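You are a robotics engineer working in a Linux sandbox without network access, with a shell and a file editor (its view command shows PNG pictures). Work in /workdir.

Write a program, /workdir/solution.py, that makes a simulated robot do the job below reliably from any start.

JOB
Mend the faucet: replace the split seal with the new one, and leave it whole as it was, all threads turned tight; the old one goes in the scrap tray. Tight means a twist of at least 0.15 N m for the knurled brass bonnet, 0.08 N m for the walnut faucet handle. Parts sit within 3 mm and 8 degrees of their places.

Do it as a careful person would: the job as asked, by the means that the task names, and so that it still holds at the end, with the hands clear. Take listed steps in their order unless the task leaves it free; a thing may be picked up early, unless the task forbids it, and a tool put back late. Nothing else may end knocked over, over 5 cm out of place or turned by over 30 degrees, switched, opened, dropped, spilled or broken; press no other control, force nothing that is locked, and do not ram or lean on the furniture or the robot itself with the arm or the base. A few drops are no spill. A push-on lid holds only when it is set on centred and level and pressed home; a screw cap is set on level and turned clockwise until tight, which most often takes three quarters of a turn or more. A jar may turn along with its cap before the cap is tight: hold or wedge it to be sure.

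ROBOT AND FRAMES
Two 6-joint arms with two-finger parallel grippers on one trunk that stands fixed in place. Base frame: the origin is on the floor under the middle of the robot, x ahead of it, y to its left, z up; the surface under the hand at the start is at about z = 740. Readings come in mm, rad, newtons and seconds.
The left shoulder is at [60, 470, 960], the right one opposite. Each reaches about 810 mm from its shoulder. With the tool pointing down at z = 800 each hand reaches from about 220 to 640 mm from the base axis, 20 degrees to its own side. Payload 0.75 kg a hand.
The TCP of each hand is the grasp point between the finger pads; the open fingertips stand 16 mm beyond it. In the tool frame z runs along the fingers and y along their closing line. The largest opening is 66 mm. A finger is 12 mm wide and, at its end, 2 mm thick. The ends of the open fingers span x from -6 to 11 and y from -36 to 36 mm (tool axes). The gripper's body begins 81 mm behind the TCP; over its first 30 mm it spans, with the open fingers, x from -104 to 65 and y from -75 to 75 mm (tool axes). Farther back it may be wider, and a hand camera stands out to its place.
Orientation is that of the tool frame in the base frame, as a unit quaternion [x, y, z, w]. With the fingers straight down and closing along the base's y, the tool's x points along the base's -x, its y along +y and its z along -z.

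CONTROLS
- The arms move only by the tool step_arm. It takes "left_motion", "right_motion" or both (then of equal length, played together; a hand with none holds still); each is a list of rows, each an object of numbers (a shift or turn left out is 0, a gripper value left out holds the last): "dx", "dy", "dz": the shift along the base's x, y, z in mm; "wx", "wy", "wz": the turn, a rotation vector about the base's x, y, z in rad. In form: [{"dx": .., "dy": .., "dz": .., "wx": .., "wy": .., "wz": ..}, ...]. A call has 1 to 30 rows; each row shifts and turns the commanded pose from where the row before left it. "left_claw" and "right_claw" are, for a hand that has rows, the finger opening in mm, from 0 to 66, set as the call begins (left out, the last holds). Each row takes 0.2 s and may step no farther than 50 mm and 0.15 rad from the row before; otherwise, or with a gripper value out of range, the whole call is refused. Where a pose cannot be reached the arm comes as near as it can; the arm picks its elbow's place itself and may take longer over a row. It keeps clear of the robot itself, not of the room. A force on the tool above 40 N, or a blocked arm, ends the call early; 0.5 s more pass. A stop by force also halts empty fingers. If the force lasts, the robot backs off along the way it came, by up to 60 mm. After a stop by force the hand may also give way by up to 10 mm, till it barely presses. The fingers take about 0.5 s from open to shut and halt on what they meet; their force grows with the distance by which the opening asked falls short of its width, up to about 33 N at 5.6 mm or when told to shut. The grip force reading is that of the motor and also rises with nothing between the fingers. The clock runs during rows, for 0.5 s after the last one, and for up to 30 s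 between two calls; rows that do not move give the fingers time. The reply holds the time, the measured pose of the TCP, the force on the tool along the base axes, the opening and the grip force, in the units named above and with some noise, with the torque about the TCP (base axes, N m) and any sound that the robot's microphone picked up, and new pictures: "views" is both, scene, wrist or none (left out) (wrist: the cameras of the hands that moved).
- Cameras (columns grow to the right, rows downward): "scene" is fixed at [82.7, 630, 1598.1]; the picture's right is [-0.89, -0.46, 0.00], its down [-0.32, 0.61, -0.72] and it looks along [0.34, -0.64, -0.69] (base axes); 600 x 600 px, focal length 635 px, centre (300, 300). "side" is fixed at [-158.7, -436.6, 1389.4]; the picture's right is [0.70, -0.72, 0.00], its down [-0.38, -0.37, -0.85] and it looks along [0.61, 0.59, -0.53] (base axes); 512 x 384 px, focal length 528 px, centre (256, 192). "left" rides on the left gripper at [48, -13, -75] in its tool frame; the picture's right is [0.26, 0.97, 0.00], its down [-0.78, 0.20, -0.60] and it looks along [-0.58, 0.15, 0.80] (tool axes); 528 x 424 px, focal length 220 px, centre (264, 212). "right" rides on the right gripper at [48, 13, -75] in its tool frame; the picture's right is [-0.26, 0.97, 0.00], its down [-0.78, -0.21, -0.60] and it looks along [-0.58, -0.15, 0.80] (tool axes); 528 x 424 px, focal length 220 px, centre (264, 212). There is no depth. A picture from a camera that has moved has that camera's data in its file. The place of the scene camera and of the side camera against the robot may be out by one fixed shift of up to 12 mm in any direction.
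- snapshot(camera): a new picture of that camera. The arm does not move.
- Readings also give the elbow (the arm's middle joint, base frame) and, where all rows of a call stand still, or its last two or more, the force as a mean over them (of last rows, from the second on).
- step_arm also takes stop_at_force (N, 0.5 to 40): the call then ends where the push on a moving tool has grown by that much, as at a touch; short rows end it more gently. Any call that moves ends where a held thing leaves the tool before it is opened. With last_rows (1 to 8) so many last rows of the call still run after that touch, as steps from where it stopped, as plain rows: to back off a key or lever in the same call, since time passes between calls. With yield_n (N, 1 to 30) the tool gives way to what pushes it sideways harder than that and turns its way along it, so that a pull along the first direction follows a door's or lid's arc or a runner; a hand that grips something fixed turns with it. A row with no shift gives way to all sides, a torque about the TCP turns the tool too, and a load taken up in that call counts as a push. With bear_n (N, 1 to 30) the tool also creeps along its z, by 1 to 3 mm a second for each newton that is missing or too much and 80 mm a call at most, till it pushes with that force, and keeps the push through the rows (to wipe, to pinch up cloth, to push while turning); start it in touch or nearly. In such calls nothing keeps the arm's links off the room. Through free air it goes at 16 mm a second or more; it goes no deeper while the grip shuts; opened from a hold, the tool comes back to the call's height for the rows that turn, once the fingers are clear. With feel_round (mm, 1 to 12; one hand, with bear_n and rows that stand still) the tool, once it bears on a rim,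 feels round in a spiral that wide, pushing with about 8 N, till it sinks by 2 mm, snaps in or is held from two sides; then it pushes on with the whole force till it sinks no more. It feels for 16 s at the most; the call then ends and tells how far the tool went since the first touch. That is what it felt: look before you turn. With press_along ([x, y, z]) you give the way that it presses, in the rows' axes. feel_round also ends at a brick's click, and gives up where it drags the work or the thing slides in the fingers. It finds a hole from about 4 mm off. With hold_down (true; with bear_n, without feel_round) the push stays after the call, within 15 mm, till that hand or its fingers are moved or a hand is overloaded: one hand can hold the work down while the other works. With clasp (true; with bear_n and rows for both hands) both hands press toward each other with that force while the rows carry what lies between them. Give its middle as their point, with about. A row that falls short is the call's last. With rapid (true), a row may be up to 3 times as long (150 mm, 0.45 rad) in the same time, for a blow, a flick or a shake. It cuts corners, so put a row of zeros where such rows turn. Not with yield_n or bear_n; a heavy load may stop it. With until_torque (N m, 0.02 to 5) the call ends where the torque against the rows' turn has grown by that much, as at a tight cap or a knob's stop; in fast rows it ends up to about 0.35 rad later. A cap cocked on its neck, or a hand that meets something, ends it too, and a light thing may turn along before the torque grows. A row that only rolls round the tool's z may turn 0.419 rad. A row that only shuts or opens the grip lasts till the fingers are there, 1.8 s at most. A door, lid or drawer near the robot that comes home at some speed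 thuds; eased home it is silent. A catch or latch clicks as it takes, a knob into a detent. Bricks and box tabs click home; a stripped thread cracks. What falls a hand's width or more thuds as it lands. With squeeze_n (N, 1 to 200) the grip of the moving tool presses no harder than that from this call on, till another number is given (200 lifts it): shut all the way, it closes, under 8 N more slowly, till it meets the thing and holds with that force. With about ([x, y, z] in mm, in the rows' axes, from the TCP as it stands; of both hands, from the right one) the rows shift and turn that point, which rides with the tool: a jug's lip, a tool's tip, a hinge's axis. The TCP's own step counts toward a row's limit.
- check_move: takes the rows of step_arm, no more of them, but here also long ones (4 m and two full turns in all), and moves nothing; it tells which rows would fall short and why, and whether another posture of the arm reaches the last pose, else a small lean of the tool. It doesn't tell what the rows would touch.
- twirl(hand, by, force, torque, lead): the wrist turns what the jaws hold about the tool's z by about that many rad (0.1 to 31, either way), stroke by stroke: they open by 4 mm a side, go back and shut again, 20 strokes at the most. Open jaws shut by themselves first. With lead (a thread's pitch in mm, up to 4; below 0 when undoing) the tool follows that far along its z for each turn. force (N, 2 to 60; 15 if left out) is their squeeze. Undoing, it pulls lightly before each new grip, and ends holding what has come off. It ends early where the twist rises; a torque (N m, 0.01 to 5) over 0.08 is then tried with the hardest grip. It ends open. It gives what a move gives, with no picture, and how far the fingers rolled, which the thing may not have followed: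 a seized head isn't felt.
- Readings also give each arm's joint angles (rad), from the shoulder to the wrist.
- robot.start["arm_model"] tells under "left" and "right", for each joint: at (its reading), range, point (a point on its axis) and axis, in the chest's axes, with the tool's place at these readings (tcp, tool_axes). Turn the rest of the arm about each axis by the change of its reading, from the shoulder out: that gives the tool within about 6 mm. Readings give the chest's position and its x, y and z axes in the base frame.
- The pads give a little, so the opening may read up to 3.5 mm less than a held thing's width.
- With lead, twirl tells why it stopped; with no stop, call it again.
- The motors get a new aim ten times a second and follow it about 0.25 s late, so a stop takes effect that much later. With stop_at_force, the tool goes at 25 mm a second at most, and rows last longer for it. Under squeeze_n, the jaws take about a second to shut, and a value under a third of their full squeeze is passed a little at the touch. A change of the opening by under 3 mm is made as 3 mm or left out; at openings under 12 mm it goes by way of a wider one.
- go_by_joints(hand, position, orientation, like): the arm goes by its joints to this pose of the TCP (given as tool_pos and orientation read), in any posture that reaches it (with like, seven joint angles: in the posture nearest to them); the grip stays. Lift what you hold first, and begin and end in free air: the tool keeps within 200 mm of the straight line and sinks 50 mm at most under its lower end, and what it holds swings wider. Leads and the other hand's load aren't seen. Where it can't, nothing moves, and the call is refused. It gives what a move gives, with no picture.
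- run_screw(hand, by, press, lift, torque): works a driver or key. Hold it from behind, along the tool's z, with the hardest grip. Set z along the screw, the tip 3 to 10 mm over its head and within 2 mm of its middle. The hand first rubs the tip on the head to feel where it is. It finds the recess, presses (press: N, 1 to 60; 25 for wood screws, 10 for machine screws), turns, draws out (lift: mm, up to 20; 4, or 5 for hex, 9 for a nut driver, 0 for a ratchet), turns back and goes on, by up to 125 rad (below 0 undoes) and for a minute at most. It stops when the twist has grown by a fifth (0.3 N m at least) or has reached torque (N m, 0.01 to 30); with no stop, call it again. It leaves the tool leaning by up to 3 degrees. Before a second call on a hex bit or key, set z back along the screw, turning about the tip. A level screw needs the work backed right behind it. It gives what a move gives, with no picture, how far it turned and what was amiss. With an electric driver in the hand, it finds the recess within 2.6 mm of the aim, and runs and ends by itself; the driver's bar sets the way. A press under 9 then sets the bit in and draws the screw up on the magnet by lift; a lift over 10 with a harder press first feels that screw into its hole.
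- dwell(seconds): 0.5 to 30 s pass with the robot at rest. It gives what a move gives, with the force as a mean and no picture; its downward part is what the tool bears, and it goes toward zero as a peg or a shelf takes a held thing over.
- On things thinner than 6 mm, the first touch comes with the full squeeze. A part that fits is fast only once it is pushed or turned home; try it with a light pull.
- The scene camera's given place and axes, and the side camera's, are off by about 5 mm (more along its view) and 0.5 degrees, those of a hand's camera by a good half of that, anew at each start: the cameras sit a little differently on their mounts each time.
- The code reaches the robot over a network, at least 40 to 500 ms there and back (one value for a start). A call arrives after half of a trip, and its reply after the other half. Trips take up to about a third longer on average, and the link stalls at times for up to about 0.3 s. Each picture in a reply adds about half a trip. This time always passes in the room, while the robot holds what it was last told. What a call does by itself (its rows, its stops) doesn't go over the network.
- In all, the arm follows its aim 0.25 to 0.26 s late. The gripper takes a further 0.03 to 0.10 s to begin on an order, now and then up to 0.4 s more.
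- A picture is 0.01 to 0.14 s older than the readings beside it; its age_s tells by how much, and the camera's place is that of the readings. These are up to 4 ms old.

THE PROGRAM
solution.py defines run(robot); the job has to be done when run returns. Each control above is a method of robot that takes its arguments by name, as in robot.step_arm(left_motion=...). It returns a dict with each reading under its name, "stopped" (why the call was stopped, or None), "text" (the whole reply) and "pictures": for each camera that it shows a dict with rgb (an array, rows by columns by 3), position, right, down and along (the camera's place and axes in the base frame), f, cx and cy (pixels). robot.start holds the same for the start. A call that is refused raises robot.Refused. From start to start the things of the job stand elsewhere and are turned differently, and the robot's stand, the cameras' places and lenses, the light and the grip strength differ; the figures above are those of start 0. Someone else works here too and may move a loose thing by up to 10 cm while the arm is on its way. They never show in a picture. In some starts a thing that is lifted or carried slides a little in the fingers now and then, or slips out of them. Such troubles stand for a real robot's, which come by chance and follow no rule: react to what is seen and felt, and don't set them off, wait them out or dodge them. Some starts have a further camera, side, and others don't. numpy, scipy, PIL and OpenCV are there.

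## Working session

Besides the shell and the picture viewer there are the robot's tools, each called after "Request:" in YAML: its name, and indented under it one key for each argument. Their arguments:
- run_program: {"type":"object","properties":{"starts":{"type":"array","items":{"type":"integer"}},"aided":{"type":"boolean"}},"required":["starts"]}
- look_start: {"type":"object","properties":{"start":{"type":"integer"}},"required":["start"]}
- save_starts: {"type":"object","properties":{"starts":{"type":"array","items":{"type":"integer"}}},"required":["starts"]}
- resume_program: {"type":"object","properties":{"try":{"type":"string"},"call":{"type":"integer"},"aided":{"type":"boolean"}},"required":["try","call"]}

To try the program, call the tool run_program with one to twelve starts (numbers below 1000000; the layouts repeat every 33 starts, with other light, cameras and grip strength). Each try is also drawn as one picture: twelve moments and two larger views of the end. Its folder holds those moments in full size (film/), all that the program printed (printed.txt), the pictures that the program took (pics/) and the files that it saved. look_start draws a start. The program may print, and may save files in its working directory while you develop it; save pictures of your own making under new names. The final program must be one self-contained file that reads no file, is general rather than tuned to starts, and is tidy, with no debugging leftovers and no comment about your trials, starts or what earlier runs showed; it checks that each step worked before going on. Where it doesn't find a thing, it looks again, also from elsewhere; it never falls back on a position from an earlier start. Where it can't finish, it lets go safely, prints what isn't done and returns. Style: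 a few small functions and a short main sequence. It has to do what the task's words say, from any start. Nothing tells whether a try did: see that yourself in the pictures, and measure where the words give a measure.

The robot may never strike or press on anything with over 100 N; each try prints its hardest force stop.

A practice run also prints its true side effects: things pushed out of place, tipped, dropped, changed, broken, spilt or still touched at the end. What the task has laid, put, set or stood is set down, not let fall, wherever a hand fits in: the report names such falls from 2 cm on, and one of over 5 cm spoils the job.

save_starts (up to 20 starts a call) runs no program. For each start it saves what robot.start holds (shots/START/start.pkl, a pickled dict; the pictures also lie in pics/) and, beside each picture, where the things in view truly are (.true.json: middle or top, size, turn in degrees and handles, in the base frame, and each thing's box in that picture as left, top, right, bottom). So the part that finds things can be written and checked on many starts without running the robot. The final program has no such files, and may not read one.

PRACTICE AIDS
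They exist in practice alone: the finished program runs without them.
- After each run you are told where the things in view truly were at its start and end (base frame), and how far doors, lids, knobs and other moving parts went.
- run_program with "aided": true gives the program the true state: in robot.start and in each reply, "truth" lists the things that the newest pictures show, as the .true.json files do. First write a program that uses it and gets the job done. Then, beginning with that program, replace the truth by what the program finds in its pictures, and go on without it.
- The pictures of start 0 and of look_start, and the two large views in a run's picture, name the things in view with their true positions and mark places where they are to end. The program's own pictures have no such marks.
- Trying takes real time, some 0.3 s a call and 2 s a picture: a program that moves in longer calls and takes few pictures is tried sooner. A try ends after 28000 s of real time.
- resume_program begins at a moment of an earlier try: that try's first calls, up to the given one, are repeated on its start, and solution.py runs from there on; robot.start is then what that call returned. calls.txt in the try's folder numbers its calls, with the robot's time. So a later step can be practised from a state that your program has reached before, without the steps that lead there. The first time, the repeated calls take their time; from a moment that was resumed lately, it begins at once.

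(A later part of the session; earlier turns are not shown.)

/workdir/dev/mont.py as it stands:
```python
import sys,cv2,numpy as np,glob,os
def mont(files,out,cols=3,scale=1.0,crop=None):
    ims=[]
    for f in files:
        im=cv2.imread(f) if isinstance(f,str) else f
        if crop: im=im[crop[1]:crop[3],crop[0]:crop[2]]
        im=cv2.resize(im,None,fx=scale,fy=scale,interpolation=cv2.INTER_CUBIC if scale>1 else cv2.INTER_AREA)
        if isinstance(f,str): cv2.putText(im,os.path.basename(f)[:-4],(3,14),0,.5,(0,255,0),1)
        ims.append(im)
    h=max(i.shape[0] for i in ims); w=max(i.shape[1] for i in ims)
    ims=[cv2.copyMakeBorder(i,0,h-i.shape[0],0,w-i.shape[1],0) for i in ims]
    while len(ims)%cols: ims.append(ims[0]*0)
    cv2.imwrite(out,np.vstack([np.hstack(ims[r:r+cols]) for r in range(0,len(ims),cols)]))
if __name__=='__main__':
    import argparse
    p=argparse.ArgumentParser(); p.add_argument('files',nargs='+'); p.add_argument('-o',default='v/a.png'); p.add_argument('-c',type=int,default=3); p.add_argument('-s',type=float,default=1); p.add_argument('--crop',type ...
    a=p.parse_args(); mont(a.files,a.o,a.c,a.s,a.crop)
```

```bash
cd /workdir && cat src/50_table* src/70_main*
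```

```text
# ---------------------------------------------------------------- the table

CELL = 4.0
CELLS = grid(np.arange(-330, 261, CELL), np.arange(-520, 441, CELL), [0])[:, :, 0]
PLATE = (abs(CELLS[..., 0] - 5) < 62) & (abs(CELLS[..., 1]) < 52) | (abs(CELLS[..., 0]) < 19) & (abs(CELLS[..., 1]) < 74)
TRAY_HALF, TRAY_FLOOR, TRAY_RIM = np.array([60, 45]), 4.0, 26.0
DECK_FRONT, DECK_TOP = 116.0, 95.0  # the robot's own stand, before its shoulders and over the table
SURE = 0.3  # the least score of a fit that is believed
# Boxes (low corner, high corner, widens with the opening) that cover a hand, in the tool's frame.
HAND_BOXES = [((-7, -4, -5), (12, 4, TIP), 1), ((-18, -18, -50), (27, 18, -5), 1), ((-18, -38, -81), (20, 38, -50), 1),
              ((-28, -75, -112), (24, 75, -81), 0), ((-42, -40, -230), (42, 40, -112), 0),
              ((-105, -25, -135), (-28, 25, -88), 0), ((20, -28, -92), (62, 28, -62), 0)]


def hand_points(width):
    points = []
    for low, high, widens in HAND_BOXES:
        spread = np.array([0, widens * width / 2, 0])
        sides = [np.linspace(a, b, int((b - a) / 13) + 2) for a, b in zip(low - spread, high + spread)]
        points.append(grid(*sides).reshape(-1, 3))
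    return np.concatenate(points)


def rod_points(a, b, radius):
    way = unit(np.subtract(b, a))
    first = unit(np.cross(way, [0.1, 1, 0.1]))
    ring = circle(10) @ np.array([first, np.cross(way, first), way]) * radius
    return (np.linspace(a, b, int(norm(np.subtract(b, a)) / 7) + 2)[:, None] + ring).reshape(-1, 3)


def near(place, radius):
    return norm(CELLS[..., :2] - place[:2], axis=-1) < radius


def from_above(view, image, height):
    """The picture laid onto the cells of the table, at a height over them."""
    return sample(image, view.project(CELLS + [0, 0, height]), 0)


def mean_round(cells, outer, inner=-1):
    distance = norm(grid(*[np.arange(-9, 10) * CELL] * 2), axis=-1)
    ring = ((distance <= outer) & (distance > inner)).astype(np.float32)
    return cv2.filter2D(cells, -1, ring / ring.sum())


def traces(view, part):
    """How much each cell looks as if the part stood on it."""
    like, around = likeness(view, part.colour), (part.radius + 17, part.radius + 8)
    low, high = [from_above(view, like, share * part.height) for share in (0.4, 0.9)]
    wood = mean_round(from_above(view, is_wood(tones(view)), 0.4 * part.height), *around)
    inside = np.minimum(mean_round(low, part.radius - 1), mean_round(high, part.radius - 1))
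    shown = ~behind_faucet(view.pose[:3, 3], CELLS + [0, 0, 0.9 * part.height])
    return inside * (1 - mean_round(high, *around)) * (0.3 + 0.7 * wood) * shown


def find_tray(views):
    """The frame of the tray's floor, or None."""
    blue, wood = np.sum([[from_above(v, image, 18) for image in (likeness(v, BLUE), is_wood(tones(v)))] for v in views], 0)
    blue = (blue - 0.5 * wood) / np.maximum(blue + wood, 1)
    around, best = grid(*[np.arange(-20, 21) * CELL] * 2, [0])[:, :, 0], (0.6, None)
    for angle in np.radians(range(0, 180, 6)):
        beyond = (np.abs(around @ turn([0, 0, angle]))[..., :2] - TRAY_HALF).max(-1)
        shape = (beyond < 0) - 0.5 * ((beyond > 2) & (beyond < 12))
        score = cv2.filter2D(blue, -1, (shape / (beyond < 0).sum()).astype(np.float32))
        if score.max() > best[0]:
            best = (score.max(), frame(turn([0, 0, angle]), CELLS.reshape(-1, 3)[score.argmax()] + [0, 0, TRAY_FLOOR]))
    note('tray', best[0], best[1] is not None and best[1][:2, 3], 'truly', true_at('scrap tray')) #D
    return best[1]


class Table:
    """What is known of the table: bare wood, the tray, the loose parts, and the parts on the stem with their heights."""

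    def __init__(self, views, shoulder):
        self.deck = CELLS[..., 0] < shoulder[0] + DECK_FRONT
        self.votes, self.places, self.lost, self.tray = np.zeros(PLATE.shape), {}, {}, find_tray(views)
        self.stem = {part: part.seat for part in (OLD_SEAL, RING, BONNET, HANDLE)}
        self.add(views)
        pale = ndimage.binary_closing(self.votes < 0, np.ones((7, 7))) & ~self.tray_cells(16)
        self.leaflet = ndimage.binary_opening(pale & (CELLS[..., 0] > 66) & (CELLS[..., 1] > -240), np.ones((10, 10)))

    def add(self, views):
        """Each picture votes for the cells that show wood, and against those that show something pale."""
        for view in views:
            wood = is_wood(tones(view))
            self.votes += from_above(view, np.where(wood, 1, -1.0 * (tones(view)[..., 0] > -0.2)), 0)
        return views

    def bare(self):
        return ndimage.binary_opening(self.votes > 0.5, np.ones((3, 3))) & ~PLATE & ~self.leaflet & ~self.deck

    def tray_cells(self, margin):
        if self.tray is None:
            return np.zeros(PLATE.shape, bool)
        return (np.abs(carry(inverse(self.tray), CELLS)[..., :2]) < TRAY_HALF + margin).all(-1)

    def lose(self, part, place):
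        """The part is not, or no longer, at this place, but it is likely to be near it."""
        self.places.pop(part, None)
        self.stem.pop(part, None)
        self.lost.setdefault(part, []).append(place * [1, 1, 0])

    def find(self, views, part):
        """Look for a loose part in these pictures, and note its place. Gives that, or None.

        The farther from where it was last, and the oftener it was missed at a spot, the better it has to show.
        """
        maps = [traces(view, part) for view in views]
        total = np.sum(maps, 0) * (ndimage.binary_dilation(self.bare(), iterations=6) & ~PLATE & ~self.leaflet | self.tray_cells(0))
        missed = self.lost.get(part, [])
        guesses = [self.places[part]] if part in self.places else []
        last, best = (guesses + missed + [None])[0], (SURE, None)
        for _ in range(3):
            for guess in guesses:
                total[near(guess, 20)] = 0
            if total.max() > 0.08:
                guesses.append(CELLS.reshape(-1, 3)[total.argmax()])
        for guess in guesses:
            cells = near(guess, 8)
            floor = TRAY_FLOOR if self.tray_cells(-8)[cells].any() else 0
            view = views[np.argmax([m[cells].sum() for m in maps])]
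            score, T = fit_part(view, part, frame(np.eye(3), [*guess[:2], floor]), part.spread(4))
            note('find', part.name, 'guess', guess[:2], 'score', score, T[:3, 3], 'truly', true_at(part)) #D
            score *= 0.7 + (0 if last is None else 0.3 * max(1 - norm(T[:3, 3] - last) / 300, 0))
            score *= 0.8 ** sum(norm(T[:3, 3] - place) < 12 for place in missed)
            if score > best[0]:
                best = (score, T[:3, 3])
                self.places[part] = T[:3, 3]
            if score > 1.5 * SURE:
                break
        return best[1]

    def obstacles(self, but=None):
        """Points on all that a hand must not meet. What is not wood is taken as low, but the leaflet slopes up."""
        covered = ~self.bare() & ~PLATE & ~self.tray_cells(16)
        for place in self.places.values():
            covered &= ~near(place, 22)
        covered = ndimage.binary_opening(covered, np.ones((2, 2)))
        heights = np.where(self.leaflet, np.minimum(np.cumsum(self.leaflet, 0) * CELL * 2.8, 270), 30)
        heights[self.deck] = DECK_TOP
        points = [np.c_[CELLS[covered][:, :2], heights[covered]], CELLS[PLATE] + [0, 0, 6]]
        points += [CELLS[self.tray_cells(2) & ~self.tray_cells(-6)] + [0, 0, z] for z in (TRAY_RIM / 2, TRAY_RIM)]
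        points += [rod_points(*rod) for rod in FAUCET_RODS[:2] + FAUCET_RODS[4:] + [((0, 0, 80), (0, 0, STEM_TOP), 11)]]
        standing = [(part, np.array([0, 0, z])) for part, z in self.stem.items()] + list(self.places.items())
        points += [rod_points(at, at + [0, 0, part.height], part.radius) for part, at in standing if part is not but]
        return cKDTree(np.concatenate(points))


def plan(arm, place, tilts, point_at, width, obstacles):
    """The easiest pose that brings the tool's point_at(tilt) to a place from above, or None."""
    best, hand = (np.inf, None), hand_points(width)
    beyond = np.r_[8 * unit(place[:2] - arm.shoulder()[:2]), 0, 0, 0]
    for tilt in tilts:
        for yaw in sorted(np.linspace(-2.8, 2.8, 17), key=abs):
            cost = 25 * abs(tilt) + 2 * abs(yaw)
            if cost >= best[0]:
                break
            poses = [np.r_[place, yaw, tilt] + rise * UP for rise in (0, 50)]
            points = np.concatenate([carry(arm.frame_of(pose, point_at(tilt)), hand) for pose in poses])
            gap = min(obstacles.query(points, distance_upper_bound=25)[0].min(), 25)
            cost += 1.5 * (25 - gap)
            if gap > 6 and cost < best[0] and all(arm.reaches(pose + beyond, point_at(tilt)) for pose in poses):
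                best = (cost, poses[0])
    return best[1]


def free_spot(table, part, users):
    """A bare spot near the faucet where each of the users (arm, tilts) can set the part down or take it."""
    gap = ndimage.distance_transform_edt(table.bare() & ~table.tray_cells(4)) * CELL
    cost = 0.25 * norm(CELLS, axis=-1) + 1.5 * np.maximum(60 - gap, 0) + np.maximum(CELLS[..., 0], 0)
    cost[(gap < 24) | near(np.zeros(2), 105)] = np.inf
    for place in table.places.values():
        away = norm(CELLS - place, axis=-1)
        cost += np.maximum(95 - away, 0) + np.where(away < 42, np.inf, 0)
    for arm, _ in users:
        reach = norm(CELLS[..., :2] - arm.shoulder()[:2], axis=-1)
        cost += np.maximum(reach - (500 if users[0][0] is users[-1][0] else 570), 0) + np.maximum(340 - reach, 0)
    obstacles = table.obstacles()
    for _ in range(16):
        spot = CELLS.reshape(-1, 3)[cost.argmin()]
        if np.isfinite(cost.min()) and all(
                plan(arm, spot, tilts, part.point, part.opening, obstacles) is not None for arm, tilts in users):
            return spot
        cost[near(spot, 22)] = np.inf
    raise Trouble("there is no room on the table for the " + part.name)


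# ---------------------------------------------------------------- the steps of the job

def survey(job):
    """Find the faucet, the tray and the new seal."""
    tag('survey') #D
    job.right.jump([250, -400, 304, 0, 0])
    job.left.jump([280, 170, 324, 0.3, 0])
    first = find_faucet(job.left, job.right)
    views = calibrate(job.left) + [first]
    job.table = Table(views, job.left.shoulder())
    job.table.find(views, NEW_SEAL)


def mounting_tilts(job, part):
    tilt = stance(job.left, part)[0]
    return [tilt] if part.torque else [tilt, tilt + 0.1, tilt + 0.2]


def park(job, part):
    """Take a part off the faucet and stand it on the table."""
    if part in job.table.stem:
        take_off(job, part)
    if job.arm.held is part:
        set_down(job, (job.left, mounting_tilts(job, part)))


def discard(job, part):
    """Take a part off the faucet and lay it in the tray."""
    table = job.table
    if table.tray is None:
        table.tray = seek(job, "tray", find_tray)
    place, obstacles = table.tray[:3, 3], table.obstacles(but=part)
    arm = job.left if plan(job.left, place, ANY_TILT, part.point, part.opening, obstacles) is not None else job.right
    fetch(job, part, arm, ANY_TILT)
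    tag('discard') #D

    def still_there(view):
        blue, wood = [from_above(view, image, TRAY_FLOOR)[near(place, 30)].mean() for image in (likeness(view, BLUE), is_wood(tones(view)))]
        note('blue', blue, wood, 'truly', true_at('scrap tray')) #D
        seen = find_tray([view]) if arm.pose()[2] > 80 else table.tray
        table.tray = seen if blue > 0.3 and wood < 0.03 or seen is not table.tray else None
        return table.tray is not None and norm(table.tray[:3, 3] - place) < 18
    seen = lower(job, place, ANY_TILT, still_there)
    if seen is None or not table.tray_cells(-4)[near(seen, 5)].all():
        raise Trouble("the %s does not show in the tray" % part.name)


def mount(job, part):
    """Put a part on the faucet, turn it tight if it has a thread, and see that it sits at its place."""
    arm, stem = job.left, job.table.stem
    if part in stem:
        reach_for(job, part)
        grip_on_stem(job, part, 0)
    else:
        fetch(job, part, arm, mounting_tilts(job, part))
        put_on(job, part)
    if part.torque:
        slide(arm, stem[part], 7)
        tighten(job, part)
    elif slide(arm, part.seat + 2.5, 9, 4):
        slide(arm, part.seat - 3, 9)
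        stem[part] = part.seat
    let_go(arm, part.opening)
    tag('on ' + part.name) #D
    see_on_stem(job, part)
    if stem[part] > part.seat + 1.5:
        raise Trouble("the %s does not sit at its place" % part.name)


def regroup(job):
    """After a step went wrong: note a part that has slipped out, and free the fingers if they hold none."""
    arm = job.arm
    if arm.held and not arm.held.fills(arm.width):
        if norm(arm.pose()[:2]) < 6:
            job.table.stem[arm.held] = arm.held.seat + THREAD * bool(arm.held.torque)
        else:
            job.table.lose(arm.held, arm.pose()[:3])
        arm.held = None
    if not arm.held:
        let_go(arm, max(arm.width + 12, 38) if arm.width < 36 else arm.width, 30)


def persist(job, step, part, tries=8):
    for _ in range(tries):
        try:
            return step(job, part)
        except Trouble as trouble:
            print("Trying again:", trouble)
            note('TROUBLE', trouble, 'truly', true_at(part)) #D
            regroup(job)
    raise Trouble("giving up on the " + part.name)


STEPS = [(park, HANDLE), (park, BONNET), (park, RING), (discard, OLD_SEAL),
         (mount, NEW_SEAL), (mount, RING), (mount, BONNET), (mount, HANDLE)]


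def run(robot):
    job = Job(robot)
    survey(job)
    for step, part in STEPS:
        persist(job, step, part)
    rest(job)
    print("The faucet is mended.")
```

```bash
cd /workdir && cat src/60_handling*; cat dev/debug.py dev/nt.sh dev/core.py build.sh
```

```text
# ---------------------------------------------------------------- getting about

ANY_TILT = (0, 0.12, -0.12, 0.25, -0.25, 0.38, -0.38, 0.5, 0.6, 0.7)


class Job:
    """Both arms, the one of them that is at work, and the table."""

    def __init__(self, robot):
        self.left, self.right, self.table = Arm(robot, "left"), Arm(robot, "right"), None
        self.arm = self.left

    def other(self, arm):
        return self.right if arm is self.left else self.left


def within_reach(arm, pose):
    """The pose, drawn toward the middle of the arm's reach as far as it has to be."""
    pose = np.array(pose, float)
    for _ in range(40):
        way = pose[:2] - arm.shoulder()[:2]
        outward = np.r_[6 * unit(way) * np.sign(norm(way) - 380), 0, 0, 0]
        if arm.reaches(pose + outward):
            break
        pose = (pose - outward) * [1, 1, 1, 0.99, 0.99]
    return pose


def travel(job, pose):
    """Go to a pose, by way of a height that clears the faucet unless it is close by."""
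    arm = job.arm
    corners = [arm.pose(arm.goal), pose]
    if norm((pose - corners[0])[:2]) > 25 or abs(pose - corners[0])[3] > 0.5:
        height = max([STEM_TOP] + [z + part.height for part, z in job.table.stem.items()]) + 20
        corners[1:1] = [p + max(height - p[2], 0) * UP for p in corners]
    way = [between for a, b in zip(corners, corners[1:])
           for between in np.linspace(a, b, int(max(norm((b - a)[:3]) / 45, abs(b - a)[3] / 0.26)) + 2)[1:]]
    arm.move(*[within_reach(arm, between) for between in way[:-1]], pose)


def rest(job):
    arm = job.arm
    arm.point = FINGERTIPS
    travel(job, np.r_[arm.shoulder()[:2] + [200, -70 * arm.side], 300, 0, 0])


def use(job, arm):
    """Hand the work to an arm. The other one gets out of its way."""
    if job.arm is not arm:
        rest(job)
        job.arm = arm
    if arm.finger_view is None:
        tag('survey') #D
        job.table.add(calibrate(arm))


def seek(job, name, find):
    """Look from one place after another till find(pictures) gives something."""
    tag('seek ' + name) #D
    for arm in [job.arm] if job.arm.held else [job.arm, job.other(job.arm)]:
        use(job, arm)
        for reach, bearing, yaw in ((380, 1.1, 0), (260, 1.3, 0), (330, 0.5, 0), (500, 1.1, 1.6), (500, 0.6, -1.6), (300, -0.2, 0)):
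            place = arm.shoulder() + turn([0, 0, -bearing * arm.side]) @ [reach, 0, 20]
            travel(job, within_reach(arm, [*place, yaw * arm.side, 0]))
            found = find(job.table.add([arm.look()]))
            if found is not None:
                return found
    raise Trouble("the %s is nowhere to be seen" % name)


# ---------------------------------------------------------------- taking and leaving

def grip(arm, part, foot):
    """Shut the fingers on a part whose foot is at this place, and work with that foot from now on."""
    arm.claw(0, part.force)
    arm.point, arm.upright = carry(inverse(arm.tool(arm.q)), foot) * [1, 0, 1], arm.pose()[4]
    note('grip', part.name, 'point', arm.point, 'wanted', part.point(arm.upright), 'truly', true_at(part)) #D
    if not part.fills(arm.width):
        raise Trouble("the fingers missed the " + part.name)


def check_hold(arm):
    """See how far the part has slid in the fingers, and work with that from now on. Gives the picture.

    Only the washers, which the very fingertips hold, are likely to tip in them as well.
    """
    part, view = arm.held, arm.look()
    tool, squash = arm.tool(view.q), min(1.0, (arm.width + 1) / (2 * part.radius))
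    guess = tool @ frame(DOWN @ turn([0, arm.upright, 0]) * [1, squash, 1], arm.point)
    score, T = fit_part(view, part, guess, part.spread(0.8, 2.5, 0.005) * [1, 0.5, 1, 1, 1, 1])
    _D = np.linalg.inv(guess) @ T; note('hold', part.name, score, _D[:3, 3], 'at', T[:3, 3], 'truly', true_at(part)) #D
    if not part.torque:
        other, tipped = fit_part(view, part, guess, (2, 0.4, 3, 0.02, 0.2, 0))
        if other > 1.12 * score:
            score, T = other, tipped
            arm.upright = np.arctan2(*-(inverse(tool) @ T)[[0, 2], 2])
            note('SHIFTED', score, arm.upright, T[:3, 3]) #D
    if not part.fills(arm.width) or score < 0.5 * SURE:
        raise Trouble("the %s does not show in the fingers" % part.name)
    arm.point = carry(inverse(tool), T[:3, 3]) * [1, 0, 1]
    return view


def let_go(arm, opening, lift=48):
    """Open the fingers and lift them off the part."""
    arm.ease()
    arm.claw(opening)
    arm.held = None
    arm.move(within_reach(arm, arm.pose(arm.goal) + lift * UP))


def sight(job, part, allowed):
    """See where the part stands. It may be no farther than allowed from where it was thought to be."""
    was = job.table.places[part]
    place = job.table.find(job.table.add([job.arm.look()]), part)
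    if place is None:
        job.table.lose(part, was)
    if place is None or norm(place - was) > allowed:
        raise Trouble("the %s is not where it was" % part.name)
    return place


def pick_up(job, part, arm, tilts):
    """Take a part from the table: with this arm at one of the tilts if that can be done, else in any way."""
    table = job.table
    if part not in table.places:
        seek(job, part.name, lambda views: table.find(views, part))
    nearest = sorted((job.left, job.right), key=lambda a: norm(a.shoulder() - table.places[part]))
    for arm, tilts in [(arm, tilts)] + [(a, ANY_TILT) for a in nearest]:
        if arm is job.right and arm.finger_view is None:
            use(job, arm)
        pose = plan(arm, table.places[part], tilts, part.point, part.opening, table.obstacles(but=part))
        if pose is not None:
            break
    else:
        table.lose(part, table.places[part])
        raise Trouble("no hand gets at the " + part.name)
    use(job, arm)
    tag('pick ' + part.name) #D
    arm.claw(part.opening)
    arm.point = part.point(pose[4])
    travel(job, pose + 50 * UP)
    pose[:3] = sight(job, part, 15)
    arm.move(pose + 9 * UP)
    arm.approach(pose, 0.9, 0.9)
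    grip(arm, part, sight(job, part, 3.5))
    arm.held, table.lost[part] = part, []
    table.votes[near(table.places.pop(part), 24)] = 2
    arm.move(arm.pose(arm.goal) + 30 * UP)
    check_hold(arm)


def lower(job, place, tilts, still_free):
    """Set the held part down at a place, after still_free(picture) has had a last look at it."""
    arm, part = job.arm, job.arm.held
    pose = plan(arm, place, tilts, lambda _: arm.point, part.opening, job.table.obstacles())
    if pose is None:
        raise Trouble("the %s hand cannot set the %s down there" % (arm.hand, part.name))
    for height in (110, 30):
        travel(job, within_reach(arm, pose + height * UP))
        if not still_free(check_hold(arm)):
            raise Trouble("the place for the %s has changed" % part.name)
    pose[2] += part.radius * abs(np.sin(pose[4] - arm.upright))
    arm.approach(pose + 7 * UP, 2.5, 2.5)
    for depth in range(2, 24, 3):
        if arm.move(pose - depth * UP)[2] < -1.5:
            break
    note('set', part.name, arm.pose(), 'truly', true_at(part)) #D
    let_go(arm, part.opening)
    job.table.places[part] = place
    return job.table.find([arm.look()], part)


def set_down(job, next_user):
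    """Stand the held part on the table, where the next user (arm, tilts) can take it."""
    arm, table, part = job.arm, job.table, job.arm.held
    tag('set ' + part.name) #D
    spot = free_spot(table, part, [(arm, [arm.upright]), next_user])

    def still_free(view):
        share = from_above(view, is_wood(tones(view)), 0)[near(spot, 18)].mean()
        note('free', share) #D
        if share < 0.8 and arm.pose()[2] > 80:
            table.votes[near(spot, 26)] = -9
            return False
        return True
    lower(job, spot, [arm.upright], still_free)


def fetch(job, part, arm, tilts):
    """Get a part into this hand at one of the tilts, by way of the table if it has to change hands or grip."""
    for _ in range(3):
        if part in job.table.stem:
            take_off(job, part)
        elif job.arm.held is not part:
            pick_up(job, part, arm, tilts)
        if job.arm is arm and min(tilts) - 0.04 < arm.upright < max(tilts) + 0.04:
            return
        set_down(job, (arm, tilts))
    raise Trouble("the %s does not come into the %s hand" % (part.name, arm.hand))


# ---------------------------------------------------------------- on the stem

def stance(arm, part):
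    """The least tilt at which the hand can work a part on the stem, and how far it can then turn it each way."""
    for tilt, span in [(0, 1.6), (0.15, 1.0), (0.25, 0.9), (0.35, 0.8), (0.45, 0.8)]:
        yaws = (-span, span) if part.torque else (0,)
        if all(arm.reaches((0, 0, STEM_TOP + 18, yaw, tilt), part.point(tilt), 0.78) for yaw in yaws):
            return tilt, span
    raise Trouble("the faucet is out of reach")


def see_on_stem(job, part):
    """Make sure that the part is on the stem, and correct its height if that is far off."""
    arm, stem, view = job.left, job.table.stem, job.left.look()
    learn_from(arm, view)
    fits = [fit_part(view, part, frame(np.eye(3), [0, 0, z]), part.spread(0.6, 2.5, 0.02 if z == part.seat else 0.12))
            for z in np.arange(part.seat, part.entry - 1, 7.0)]
    score, T = max(fits, key=lambda fit: fit[0])
    note('on stem', part.name, np.array([f[0] * 100 for f in fits]), T[:3, 3], 'thought', stem[part], 'truly', true_at(part)) #D
    if score < SURE:
        job.table.lose(part, np.zeros(3))
        raise Trouble("the %s is not on the stem" % part.name)
    if abs(T[2, 3] - stem[part]) > 6:
        stem[part] = max(T[2, 3], part.seat)


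def reach_for(job, part):
    """Bring the open left hand over a part on the stem."""
    arm = job.left
    use(job, arm)
    tilt = stance(arm, part)[0]
    note('stance', *stance(arm, part)) #D
    arm.claw(part.opening)
    arm.point = part.point(tilt)
    travel(job, np.array([0, 0, min(job.table.stem[part] + 45, STEM_TOP + 18), 0, tilt]))
    see_on_stem(job, part)


def grip_on_stem(job, part, yaw):
    """Bring the open fingers round a part on the stem, and shut them."""
    arm = job.left
    pose = np.array([0, 0, job.table.stem[part], yaw, stance(arm, part)[0]])
    arm.point = part.point(pose[4])
    arm.move(pose + 9 * UP)
    arm.approach(pose, *((2, 1.5) if part.torque else (1.2, 0.7)))
    if not part.torque: arm.look() #D
    grip(arm, part, pose[:3])


def slide(arm, end, most, wiggles=0):
    """Take the gripped part along the stem to a height, with at most that force. Tells whether it got there."""
    pose = arm.pose(arm.goal) * [0, 0, 1, 1, 0] + [0, 0, 0, 0, arm.upright]
    way = np.sign(end - arm.pose()[2])
    while way * (end - arm.pose()[2]) > 0:
        pose[2] += 5 * way
        lag = way * arm.move(pose)[2]
        pose[:2] = np.clip(pose[:2] - 0.4 * arm.pose()[:2], -4, 4)
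        while (-way * arm.push > most or lag > 17) and way * (end - arm.pose()[2]) > 0:
            if not wiggles:
                return False
            note('WIGGLE') #D
            wiggles, most = wiggles - 1, most + 2.5
            lag = way * arm.move(*[pose + np.r_[1.3 * c[:2], 0, -0.033 * i, 0] for i, c in enumerate(circle(6))], pose - [0, 0, 0, 0.2, 0])[2]
            pose[3] -= 0.2
    return True


def stroke(job, part, yaw, pull, torque):
    """Turn the gripped part to a yaw, pulling or pushing by so many mm, till the twist grows by the torque."""
    arm, stem = job.left, job.table.stem
    start = np.r_[0, 0, stem[part] + pull, arm.pose()[3], arm.upright]
    end = start + (yaw - start[3]) * np.array([0, 0, PITCH / (2 * np.pi), 1, 0])
    arm.move(start)
    arm.move(end, until_torque=torque)
    stem[part] = np.clip(stem[part] + (arm.pose()[3] - start[3]) * PITCH / (2 * np.pi), part.seat, part.seat + THREAD)
    note('stroke', part.name, start[3], arm.pose()[3], 'height', stem[part], 'truly', true_at(part)) #D


def unscrew(job, part):
    """Turn a part back, stroke by stroke, till it comes up with the hand."""
    arm, stem, span = job.left, job.table.stem, stance(job.left, part)[1]
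    for _ in range(int(18 / span)):
        grip_on_stem(job, part, -span)
        last = stem[part] + span * PITCH / np.pi > part.seat + THREAD - 0.6
        stroke(job, part, span, 8 * last, 0.2 if stem[part] > part.seat + 0.1 else 0.6)
        if (last or arm.stopped) and slide(arm, stem[part] + 9, 17):
            return
        let_go(arm, part.opening, 9)
    raise Trouble("the %s does not come loose" % part.name)


def tighten(job, part):
    """Screw the gripped part down, stroke by stroke, till the wrist feels more than the twist that it needs."""
    arm, span = job.left, stance(job.left, part)[1]
    tag('screw ' + part.name) #D
    for _ in range(int(20 / span)):
        stroke(job, part, -span, -2.5, part.torque)
        for _ in range(7 if arm.stopped else 0):
            if arm.pose(arm.goal)[3] < -span - 0.2:
                break
            arm.move((0, 0, job.table.stem[part], arm.pose(arm.goal)[3] - 0.07, arm.upright))
            if arm.twist > part.torque + 0.16:
                if job.table.stem[part] < part.seat + 1.5:
                    return
                note('TIGHT TOO SOON') #D
                break
        let_go(arm, part.opening, 9)
        grip_on_stem(job, part, span)
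    raise Trouble("the %s does not get tight" % part.name)


def take_off(job, part):
    """Take the topmost part off the stem."""
    arm = job.left
    tag('take ' + part.name) #D
    reach_for(job, part)
    if part.torque:
        unscrew(job, part)
    else:
        grip_on_stem(job, part, 0)
    if not slide(arm, STEM_TOP + 8, 14, 4) or not part.fills(arm.width):
        raise Trouble("the %s sticks on the stem" % part.name)
    arm.held = part
    del job.table.stem[part]
    check_hold(arm)


def put_on(job, part):
    """Bring the held part over the stem and slide it down."""
    arm, end = job.left, part.seat + THREAD * bool(part.torque)
    tag('put ' + part.name) #D
    travel(job, np.array([0, 0, STEM_TOP + 14, 0, arm.upright]))
    learn_from(arm, check_hold(arm))
    for _ in range(3):
        point = arm.point
        arm.move((0, 0, part.entry + 13, 0, arm.upright))
        arm.approach(np.array([0, 0, part.entry + 4, 0, arm.upright]), 0.6, 1.5)
        check_hold(arm)
        if norm((arm.point - point) * [1, 1, 0.3]) < 0.6:
            break
    if not slide(arm, end + 2.5, 9, 4):
        arm.look() #D
        arm.ease()
        slide(arm, STEM_TOP + 8, 14, 4)
        raise Trouble("the %s does not go down the stem" % part.name)
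    arm.held, job.table.stem[part] = None, end


import pickle as _pk, time as _tm, traceback as _tb
np.set_printoptions(precision=1, suppress=True, linewidth=250)
_NOTES, _VIEWS, TRUTH, _STATE = [], [], {}, {'calls': 0, 'tag': '', 'F0': None, 'time': 0}
_NAMES = {HANDLE: 'walnut faucet handle', BONNET: 'knurled brass bonnet', RING: 'white friction ring', OLD_SEAL: 'split seal', NEW_SEAL: 'new seal'}
def true_at(part):
    t = TRUTH.get(_NAMES.get(part, part))
    if t is None or _STATE['F0'] is None: return None
    return str(np.r_[t['centre'][:2], t['foot_top_z'][0]] - _STATE['F0']) + ('' if not t['tilt'] else ' tilt %s' % t['tilt']) + ('' if t['call'] >= _STATE['calls'] - 1 else ' (old)')
def note(*a):
    _NOTES.append('%d ' % _STATE['calls'] + ' '.join(('%.2f' % x if isinstance(x, (float, np.floating)) else str(x)) for x in a))
def tag(t):
    _STATE['tag'] = t; note('##', t, 't=%.0f' % _STATE['time'])
def keep(arm, view):
    note('view', len(_VIEWS), _STATE['tag'])
    _VIEWS.append(dict(view=view, tag=_STATE['tag'], hand=arm.hand, tool=arm.tool(view.q), truth=dict(TRUTH), call=_STATE['calls'], F0=_STATE['F0'], point=np.array(arm.point), upright=arm.upright, held=arm.held and arm.held.name, focal=view.focal))
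class Proxy:
    def __init__(s, robot):
        s._r, s.start, s.Refused = robot, robot.start, robot.Refused; s._see(robot.start)
    def _see(s, r):
        _STATE['time'] = r.get('time_s', _STATE['time'])
        for t in r.get('truth') or []:
            old = TRUTH.get(t['name'])
            if old and 'centre' in t and t['name'] in ('scrap tray', 'peg board') and norm(np.subtract(old['centre'], t['centre'])) > 2: note('MOVED', t['name'], old['centre'], t['centre'])
            TRUTH[t['name']] = dict(t, call=_STATE['calls'])
        if _STATE['F0'] is None and _NAMES[HANDLE] in TRUTH: _STATE['F0'] = np.array([*TRUTH[_NAMES[HANDLE]]['centre'][:2], 740])
        heard = [l for l in r.get('text', '').split('\n') if 'sound' in l or 'hear' in l]
        if heard: note('SOUND', heard)
    def __getattr__(s, name):
        def call(**kw):
            r = getattr(s._r, name)(**kw); _STATE['calls'] += 1; s._see(r); return r
        return call
_run = run
def run(robot):
    t0 = _tm.process_time()
    try: _run(Proxy(robot))
    except Exception: note(_tb.format_exc()); print(_tb.format_exc()[-600:])
    tag('end')
    open('notes.txt', 'w').write('\n'.join(_NOTES) + '\n')
    for v in _VIEWS:
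        w = v.pop('view'); v.update(rgb=w.rgb.astype('u1'), pose=w.pose, q=w.q, width=w.width)
    _pk.dump(_VIEWS, open('views.pkl', 'wb'))
    print('cpu %.0f s, %d views' % (_tm.process_time() - t0, len(_VIEWS)))
#!/bin/bash
# dev/nt.sh run 'from' 'to' [extra grep -v]
sed -n "/## $2/,/## $3/p" runs/$1/notes.txt | grep -v "plate\|errors\|view ${4}" | sed 's/way \[[^]]*\] //; s/dq \[[^]]*\] //; s/  */ /g; s/\[ /[/g' | cut -c1-170
import glob,pickle,sys,json
sys.path.insert(0,'/workdir/dev')
for _f in sorted(glob.glob('/workdir/src/*.py')): exec(compile(open(_f).read(),_f,'exec'))
from mont import mont
np.set_printoptions(precision=2,suppress=True,linewidth=200)
def truth(i):
    th={}
    for f in glob.glob(f'/workdir/shots/{i%33}/pics/*.true.json'):
        for t in json.load(open(f))['things']: th[t['name']]=t
    return th
def campose(p): return frame(squared_up([p['right'],p['down'],p['along']]),p['position'])
def toolpose(r,h): return frame(Rotation.from_quat(r[h+'_orientation']).as_matrix(),r[h+'_tool_pos'])
def show(view,pts=(),s=3,c=None,size=(520,400),gamma=1,pose=None,px=()):
    im=cv2.resize((255*(view.rgb[...,::-1]/255)**gamma).astype('u1'),None,fx=s,fy=s,interpolation=cv2.INTER_CUBIC)
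    uv=view.project(np.array(pts).reshape(-1,3),pose)
    for a in uv: cv2.circle(im,tuple(map(int,np.clip((a+.5)*s,-9999,9999))),1,(0,255,0),-1)
    for a in px: cv2.circle(im,tuple(map(int,(a+.5)*s)),1,(255,0,255),-1)
    c=uv.mean(0) if c is None else np.array(c)
    return cv2.getRectSubPix(im,size,tuple(map(float,c*s)))
def note(*a): pass
def tag(*a): pass
def true_at(*a): pass
def keep(*a): pass
def load(run):
    out=[]
    for i,d in enumerate(pickle.load(open(f'/workdir/runs/{run}/views.pkl','rb'))):
        v=View(dict(rgb=d['rgb'],f=220.4,cx=264.,cy=212.),d['q'],d['width']); v.__dict__.update({k:d[k] for k in d if k!='rgb'}); v.i=i; out.append(v)
    return out
def drawfit(v,part,T,txt='',s=3,size=(260,260)):
    p,_,f=outline(part,carry(inverse(T),v.pose[:3,3])); im=show(v,carry(T,p),s=s,size=size,gamma=.7)
    for k,l in enumerate(txt.split('\n')): cv2.putText(im,l,(3,13+14*k),0,.42,(255,0,0),1)
    return im
NAMES={HANDLE:'walnut faucet handle',BONNET:'knurled brass bonnet',RING:'white friction ring',OLD_SEAL:'split seal',NEW_SEAL:'new seal'}
_STATE={'time':0}
#!/bin/bash
# ./build.sh [extra.py] : dev build ; ./build.sh final : clean build
cd /workdir
if [ "$1" = final ]; then cat src/*.py | grep -v '#D$' > solution.py; else cat src/*.py $1 dev/debug.py > solution.py; fi
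python3 -c "import ast;ast.parse(open('solution.py').read())"; wc -l solution.py
```

```bash
cd /workdir; for s in 37 40 44 47 48 54 55 57 59 62 63 64; do echo "== $s"; grep -h "TROUBLE\|STOP\|SOUND\|MOVED\|SHIFTED\|TOO SOON\|REFUSED" runs/025_start$s/notes.txt | grep -v "STOP.*orque" | cut -c1-200; grep -c WIGGLE runs/025_start$s/notes.txt; done
```

```text
== 37
1
== 40
344 TROUBLE the place for the new seal has changed truly [ -60. -115.  111.] tilt 1
346 TROUBLE the place for the new seal has changed truly [-181. -180.  110.] tilt 1
348 TROUBLE the place for the new seal has changed truly [-110. -169.  111.] tilt 1
350 TROUBLE the place for the new seal has changed truly [-191.  -37.  112.]
352 TROUBLE the place for the new seal has changed truly [-108.  -69.  111.]
352 TROUBLE there is no room on the table for the new seal truly [-108.  -69.  111.]
352 TROUBLE there is no room on the table for the new seal truly [-108.  -69.  111.]
352 TROUBLE there is no room on the table for the new seal truly [-108.  -69.  111.]
0
== 44
526 TROUBLE the bonnet is not where it was truly [  6. 290.   0.]
700 TROUBLE the left arm was stopped (stopped in row 3 (left hand): the held thing left the tool; the commanded pose is now the measured one) truly [  2. 129.   0.]
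713 TROUBLE the handle is not where it was truly [  2. 129.   0.]
721 TROUBLE the handle is not where it was truly [  2. 129.   0.]
737 TROUBLE the handle is not where it was truly [  2. 129.   0.]
753 TROUBLE the handle is not where it was truly [  2. 129.   0.]
777 TROUBLE the handle is not where it was truly [  2. 129.   0.]
805 TROUBLE the handle is nowhere to be seen truly [  2. 129.   0.]
833 TROUBLE the handle is nowhere to be seen truly [  2. 129.   0.]
0
== 47
2
== 48
3
== 54
4
== 55
0
== 57
285 TROUBLE the left arm was stopped (stopped in row 2 (left hand): the held thing left the tool; the commanded pose is now the measured one) truly [ 0.  0. 95.]
2
== 59
295 TROUBLE the left arm was stopped (stopped in row 2 (left hand): the held thing left the tool; the commanded pose is now the measured one) truly [ 0.  0. 95.]
0
== 62
178 SOUND ['heard: thud']
178 TROUBLE the left arm was stopped (stopped in row 19 (left hand): the held thing left the tool; the commanded pose is now the measured one) truly [ 31. 149.   8.] tilt 90
270 TROUBLE the split seal is not where it was truly [-157.  -65.    0.]
276 TROUBLE the split seal is not where it was truly [-160.  -53.    0.]
425 TROUBLE no hand gets at the bonnet truly [ 31. 149.   8.] tilt 90
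430 TROUBLE no hand gets at the bonnet truly [ 31. 149.   8.] tilt 90
435 TROUBLE no hand gets at the bonnet truly [ 31. 149.   8.] tilt 90
446 TROUBLE no hand gets at the bonnet truly [ 31. 149.   8.] tilt 90
459 TROUBLE no hand gets at the bonnet truly [ 31. 149.   8.] tilt 90
472 TROUBLE no hand gets at the bonnet truly [ 31. 149.   8.] tilt 90
498 TROUBLE no hand gets at the bonnet truly [ 31. 149.   8.] tilt 90
526 TROUBLE the bonnet is nowhere to be seen truly [ 31. 149.   8.] tilt 90
0
== 63
437 TROUBLE the new seal is not where it was truly [-171.  -50.    0.]
0
== 64
1
```

```bash
cd /workdir && awk '$1>=160 && $1<=182' runs/025_start62/notes.txt | grep -v "plate\|errors" | sed 's/way \[[^]]*\] //; s/dq \[[^]]*\] //; s/  */ /g; s/\[ /[/g' | cut -c1-330; echo; cat runs/025_start62/printed.txt | tail -30; ls runs/025_start62
```

```text
160 move l [0. 0. 103.8 -1.6 0. ] miss [0.5 -1.1 4.1] Fz -0.10 tw 0.02 w 49.40
163 approach 1 [0. 0. 94.8 -1.6 0. ] first [-0.5 -0.4 -0.6] miss [0. -0.8 0.1] trim [1.4 0.3 -0.2 0.2 0.3 1.1] t 303.40
164 claw 0 200 w 30.50 26.90 moved [-0. -0.5 0. ]
164 grip bonnet point [0.4 0. 22.9] wanted [0.5 0. 23. ] truly [0. 0. 94.]
165 move l [0. 0. 102.8 -1.6 -0. ] miss [0.3 -0.2 4.6] Fz -15.90 tw 0.00 w 30.50
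166 move l [0. 0. 103.6 1.6 -0. ] miss [1.2 0.6 4.1] Fz -5.40 tw -0.02 w 30.20
166 stroke bonnet -1.60 1.60 height 94.80 truly [0. 0. 96.] tilt 1
167 move l [0. 0. 108.6 1.6 -0. ] miss [1.6 0.6 3.5] Fz -7.90 tw -0.05 w 30.20
168 move l [0. 0. 113.6 1.6 -0. ] miss [2. -0. 3.6] Fz -7.40 tw -0.03 w 30.20
169 move l [0.8 -0. 118.6 1.6 -0. ] miss [2.3 0.7 3.8] Fz -8.90 tw -0.03 w 30.20
170 move l [1.4 0.3 123.6 1.6 -0. ] miss [2.4 0.2 4.4] Fz -7.80 tw -0.03 w 30.20
171 move l [1.8 0.3 128.6 1.6 -0. ] miss [1.9 -0.1 4. ] Fz -8.00 tw 0.01 w 30.20
172 move l [1.8 0.1 133.6 1.6 -0. ] miss [1.6 0.1 4.1] Fz -7.90 tw 0.01 w 30.20
173 move l [1.7 0.1 138.6 1.6 -0. ] miss [1.7 -0.4 4.1] Fz -8.00 tw -0.01 w 30.20
174 move l [1.7 -0.1 143.6 1.6 -0. ] miss [1.8 -0.4 3.7] Fz -7.60 tw 0.03 w 30.20
175 move l [1.7 -0.2 148.6 1.6 -0. ] miss [1.6 -0. 3.8] Fz -7.10 tw 0.01 w 30.20
176 move l [1.7 -0.1 153.6 1.6 -0. ] miss [1.6 0. 2.7] Fz -7.20 tw -0.01 w 30.20
177 view 14 take bonnet
177 hold bonnet 0.56 [0.7 0. -3.2] at [0.5 -0. 147.6] truly [2. 1. 147.] tilt 1
177 ## set bonnet t=323
178 SOUND ['heard: thud']
178 STOP stopped in row 19 (left hand): the held thing left the tool; the commanded pose is now the measured one [-56.7 75.7 164.1 -0.6 0. ] 0.00 | time_s: 328.2 left_tool_pos: [316.2, 134.4, 926.7] left_orientation: [0.705, 0.709, 0.029, 0.008] left_ft_force: [-2.1, 3.3, -1.2] left_wrist_torque: [-0.26, -0.07, 0.05] left_width:
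178 TROUBLE the left arm was stopped (stopped in row 19 (left hand): the held thing left the tool; the commanded pose is now the measured one) truly [31. 149. 8.] tilt 90
180 claw 38 200 w 38.10 0.00 moved [0.1 0.1 0. ]
181 move l [-56.7 75.7 194.1 -0.6 0. ] miss [0.8 0.1 2.3] Fz -6.50 tw -0.03 w 38.10
181 ## take friction ring t=332
181 stance 0 1.60
182 claw 37.40 200 w 38.10 0.00 moved [0. 0. 0.]

Trying again: the left arm was stopped (stopped in row 19 (left hand): the held thing left the tool; the commanded pose is now the measured one)
Trying again: the split seal is not where it was
Trying again: the split seal is not where it was
Trying again: no hand gets at the bonnet
Trying again: no hand gets at the bonnet
Trying again: no hand gets at the bonnet
Trying again: no hand gets at the bonnet
Trying again: no hand gets at the bonnet
Trying again: no hand gets at the bonnet
Trying again: no hand gets at the bonnet
Trying again: the bonnet is nowhere to be seen
Traceback (most recent call last):
  File "solution.py", line 1326, in run
    try: _run(Proxy(robot))
         ~~~~^^^^^^^^^^^^^^
  File "solution.py", line 1287, in run
    persist(job, step, part)
    ~~~~~~~^^^^^^^^^^^^^^^^^
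  File "solution.py", line 1276, in persist
    raise Trouble("giving up on the " + part.name)
<run_path>.Trouble: giving up on the bonnet

cpu 66 s, 94 views
calls.txt
film
film.png
notes.txt
pics
printed.txt
solution.py
views.pkl
```

```bash
cd /workdir && awk '$1>=685 && $1<=722' runs/025_start44/notes.txt | grep -v "plate\|errors" | sed 's/way \[[^]]*\] //; s/dq \[[^]]*\] //; s/  */ /g; s/\[ /[/g' | cut -c1-260
```

```text
685 move l [0.4 130.1 9. 0. 0.3] miss [-1.1 0.9 -1. ] Fz 5.00 tw 0.06 w 49.40
688 approach 1 [0.4 130.1 0. 0. 0.3] first [-1.5 -0.1 -2.4] miss [-0.8 -0.3 -1.7] trim [1.4 -2.1 5. 0.3 -4.3 1.5] t 937.40
691 approach 2 [0.4 130.1 0. 0. 0.3] first [-0.7 0.4 -1.9] miss [-0.5 0.6 -1.8] trim [1.2 -0.7 6.7 0.3 -6.4 1.4] t 939.80
694 approach 3 [0.4 130.1 0. 0. 0.3] first [-1.2 0.1 -0.3] miss [-0.7 0.8 0.2] trim [1. -2.2 8.7 0.3 -6.4 1.2] t 942.20
697 approach 4 [0.4 130.1 0. 0. 0.3] first [0.2 0. -0.3] miss [0.6 -0.2 0.6] trim [0.8 -2.2 7.5 0.2 -5.6 1.1] t 944.70
698 view 62 pick handle
698 find handle guess [0.4 130.1] score 0.38 [-1.9 131.6 0. ] truly [1. 130. 0.]
698 find handle guess [-14. 144.] score 0.38 [-2.1 131.7 0. ] truly [1. 130. 0.]
698 find handle guess [10. 148.] score 0.40 [1.1 129.9 0. ] truly [1. 130. 0.]
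698 find handle guess [-18. 120.] score 0.40 [1. 129.9 0. ] truly [1. 130. 0.]
699 claw 0 200 w 29.60 31.30 moved [-0.2 -0.3 0.1]
699 grip handle point [23.6 0. 71. ] wanted [25.2 0. 71. ] truly [1. 130. 0.] tilt 1
700 STOP stopped in row 3 (left hand): the held thing left the tool; the commanded pose is now the measured one [-2.4 131. 29.3 0. 0.4] 0.00 | time_s: 949.2 left_tool_pos: [466.5, 194.2, 845.1] left_orientation: [0.256, 0.95, -0.069, 0.167] left_ft_force: [-1.
700 TROUBLE the left arm was stopped (stopped in row 3 (left hand): the held thing left the tool; the commanded pose is now the measured one) truly [2. 129. 0.]
702 claw 38 200 w 38.00 0.10 moved [0.9 -0.2 0.1]
703 move l [-2.4 131. 59.3 0. 0.4] miss [0.7 -2.6 4.1] Fz -8.10 tw 0.06 w 38.00
703 ## seek handle t=952
704 move l [-234.8 69.4 239.9 0. 0. ] miss [0.9 -2.2 3.9] Fz -6.70 tw 0.01 w 38.00
705 view 63 seek handle
705 find handle guess [2. 128.] score 0.54 [2.8 129.3 -0. ] truly [2. 129. 0.]
705 find handle guess [-258. 108.] score 0.29 [-257.2 108.9 0. ] truly [2. 129. 0.]
705 find handle guess [-18. 128.] score 0.53 [0.2 128.6 -0. ] truly [2. 129. 0.]
705 ## pick handle t=957
706 claw 49.00 200 w 49.00 0.00 moved [0.1 -0.4 -0.1]
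707 move l [2.8 129.3 50. 0. 0.3] miss [0.1 -0.5 1.7] Fz 4.40 tw 0.04 w 49.00
708 view 64 pick handle
708 find handle guess [2.8 129.3] score 0.44 [1.3 129.4 0. ] truly [2. 129. 0.]
708 find handle guess [-14. 144.] score 0.36 [-1.3 130.7 0. ] truly [2. 129. 0.]
708 find handle guess [-18. 124.] score 0.44 [1.3 129.3 0. ] truly [2. 129. 0.]
708 find handle guess [18. 116.] score 0.44 [1.5 129.3 0. ] truly [2. 129. 0.]
709 move l [1.3 129.3 9. 0. 0.3] miss [-0.2 -0.7 2.1] Fz 4.50 tw -0.05 w 49.00
712 approach 1 [1.3 129.3 0. 0. 0.3] first [-0.4 0.1 -0.9] miss [0.1 0.6 -0.6] trim [0.2 -1.8 8. 0.1 -6.2 0.7] t 967.70
713 view 65 pick handle
713 find handle guess [1.3 129.3] score 0.37 [1.6 129.7 -0. ] truly [2. 129. 0.]
713 find handle guess [-18. 136.] score 0.37 [-1.1 131. 0. ] truly [2. 129. 0.]
713 find handle guess [-6. 152.] score 0.37 [-1. 130.9 0. ] truly [2. 129. 0.]
713 find handle guess [-14. 116.] score 0.38 [-1.4 130.8 0. ] truly [2. 129. 0.]
713 TROUBLE the handle is not where it was truly [2. 129. 0.]
715 claw 49.00 200 w 49.00 0.00 moved [0. 0. 0.]
716 move l [1.1 128.7 30.6 0. 0.4] miss [2.4 -2.4 2.3] Fz -9.20 tw 0.07 w 49.00
716 ## seek handle t=972
717 move l [-234.8 69.4 239.9 0. 0. ] miss [1.4 -2.6 2.5] Fz -7.00 tw -0.06 w 49.00
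718 view 66 seek handle
718 find handle guess [2. 128.] score 0.55 [2.1 129.2 0. ] truly [2. 129. 0.]
718 find handle guess [-258. 104.] score 0.27 [-256.4 105.7 0. ] truly [2. 129. 0.]
718 find handle guess [-18. 128.] score 0.55 [0.3 128.8 0. ] truly [2. 129. 0.]
718 ## pick handle t=976
719 claw 49.00 200 w 49.00 0.20 moved [0. 0. 0.]
720 move l [2.1 129.2 50. 0. 0.3] miss [0.2 -0.2 0.1] Fz 4.40 tw -0.06 w 49.00
721 view 67 pick handle
721 find handle guess [2.1 129.2] score 0.43 [1.5 129.3 0. ] truly [2. 129. 0.]
721 find handle guess [-18. 136.] score 0.43 [1.2 129.3 0. ] truly [2. 129. 0.]
721 find handle guess [-2. 152.] score 0.11 [2.1 151.6 0. ] truly [2. 129. 0.]
721 find handle guess [18. 116.] score 0.43 [1.5 129.2 0. ] truly [2. 129. 0.]
721 TROUBLE the handle is not where it was truly [2. 129. 0.]
```

```bash
cd /workdir && awk '$1>=272 && $1<=310' runs/025_start57/notes.txt | grep -v "plate\|errors" | sed 's/way \[[^]]*\] //; s/dq \[[^]]*\] //; s/  */ /g; s/\[ /[/g' | cut -c1-260
```

```text
273 claw 49.20 200 w 49.20 0.20 moved [-0.2 -0.2 -0. ]
274 move l [-1.6 0.3 106.8 0.9 0.2] miss [3. -0.4 4.7] Fz -8.10 tw 0.04 w 49.20
275 move l [0. 0. 103.6 -0.9 0.2] miss [2.2 1.4 1.1] Fz -1.10 tw -0.03 w 49.20
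278 approach 1 [0. 0. 94.6 -0.9 0.2] first [-1.4 0.4 -1.3] miss [-0.4 -0.6 1.2] trim [3.3 -1.9 -0.8 -0.1 0.5 3.3] t 545.10
279 claw 0 200 w 31.20 25.20 moved [-0. 0.5 0.2]
279 grip bonnet point [4.1 -0. 22.6] wanted [5.3 0. 23.4] truly [0. 0. 94.]
280 move l [0. 0. 102.6 -0.9 0.2] miss [0.1 -1.1 5.5] Fz -14.40 tw 0.05 w 31.20
281 move l [0. 0. 103. 0.9 0.2] miss [1.1 0.3 0.2] Fz -2.50 tw 0.02 w 31.20
281 stroke bonnet -0.89 0.90 height 94.80 truly [-1. 0. 100.] tilt 1
282 move l [0. 0. 108. 0.9 0.2] miss [1.5 -0.7 3.4] Fz -7.20 tw -0.01 w 31.20
283 move l [0. 0. 113. 0.9 0.2] miss [1.4 -0.6 5.3] Fz -8.70 tw -0.02 w 31.20
284 move l [0.5 -0.2 118. 0.9 0.2] miss [1.9 -0.4 4.4] Fz -7.30 tw -0.00 w 31.20
285 STOP stopped in row 2 (left hand): the held thing left the tool; the commanded pose is now the measured one [-1.5 -0.1 121.9 0.9 0.2] 9.60 | time_s: 559.4 left_tool_pos: [466.8, 64.8, 883.0] left_orientation: [-0.11, 0.99, -0.007, 0.084] left_ft_force: [5.
285 TROUBLE the left arm was stopped (stopped in row 2 (left hand): the held thing left the tool; the commanded pose is now the measured one) truly [0. 0. 95.]
287 claw 38 200 w 38.40 0.10 moved [-0.3 -0.2 -0. ]
288 move l [-1.5 -0.1 151.9 0.9 0.2] miss [2.2 -2.2 6.6] Fz -7.30 tw 0.02 w 38.40
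288 ## take bonnet t=564
288 stance 0.25 0.90
289 claw 49.20 200 w 49.20 0.00 moved [0.5 -1.1 4.7]
290 move l [0. 0. 139.8 0. 0.2] miss [-0.2 0.7 -0.1] Fz 5.70 tw 0.04 w 49.20
291 view 14 take bonnet
291 on stem bonnet [53.2 53.5 49.9 45.9] [0.5 0.3 94.3] thought 94.80 truly [0. 0. 95.]
292 move l [0. 0. 103.8 -0.9 0.2] miss [1. -1.2 1.9] Fz -0.50 tw -0.01 w 49.20
295 approach 1 [0. 0. 94.8 -0.9 0.2] first [-1. 0.7 -2.4] miss [0.5 -0.5 1.7] trim [3.2 -2.4 -3.1 -0.1 1.7 3.8] t 577.40
298 approach 2 [0. 0. 94.8 -0.9 0.2] first [-0.8 0.7 -3.6] miss [-0.3 0.3 -3.3] trim [3.3 0. -1.2 0. -0.9 2.9] t 581.30
301 approach 3 [0. 0. 94.8 -0.9 0.2] first [-0.7 0.4 -1.2] miss [-0.1 0.8 -0.9] trim [2.9 -0.1 0.6 -0. -1.4 2.2] t 585.00
302 claw 0 200 w 30.40 25.30 moved [0.2 0.2 -0.1]
302 grip bonnet point [6.2 -0. 24. ] wanted [5.3 0. 23.4] truly [0. 0. 95.]
303 move l [0. 0. 102.8 -0.9 0.2] miss [-0. -1.5 5.6] Fz -7.90 tw -0.05 w 30.40
304 move l [0. 0. 103.3 0.9 0.2] miss [1.5 -0.2 1.8] Fz -1.80 tw 0.02 w 30.40
304 stroke bonnet -0.89 0.90 height 94.80 truly [-1. 0. 99.] tilt 1
305 move l [0. 0. 108.3 0.9 0.2] miss [1.4 -0.9 4.8] Fz -7.30 tw -0.00 w 30.40
306 move l [0.5 -0.4 113.3 0.9 0.2] miss [1.7 -1.5 6. ] Fz -8.50 tw -0.04 w 30.40
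307 move l [0. 0. 118.3 0.9 0.2] miss [1.3 -1.4 8.6] Fz -9.90 tw -0.03 w 30.40
308 move l [0.5 -0.6 123.3 0.9 0.2] miss [1.8 -1.5 8.5] Fz -9.20 tw 0.03 w 30.40
309 move l [1. -0.9 128.3 0.9 0.2] miss [3. -1.7 8.9] Fz -8.90 tw 0.03 w 30.40
310 move l [1.8 -1.3 133.3 0.9 0.2] miss [3.2 -1.4 9.9] Fz -8.40 tw 0.02 w 30.40
```

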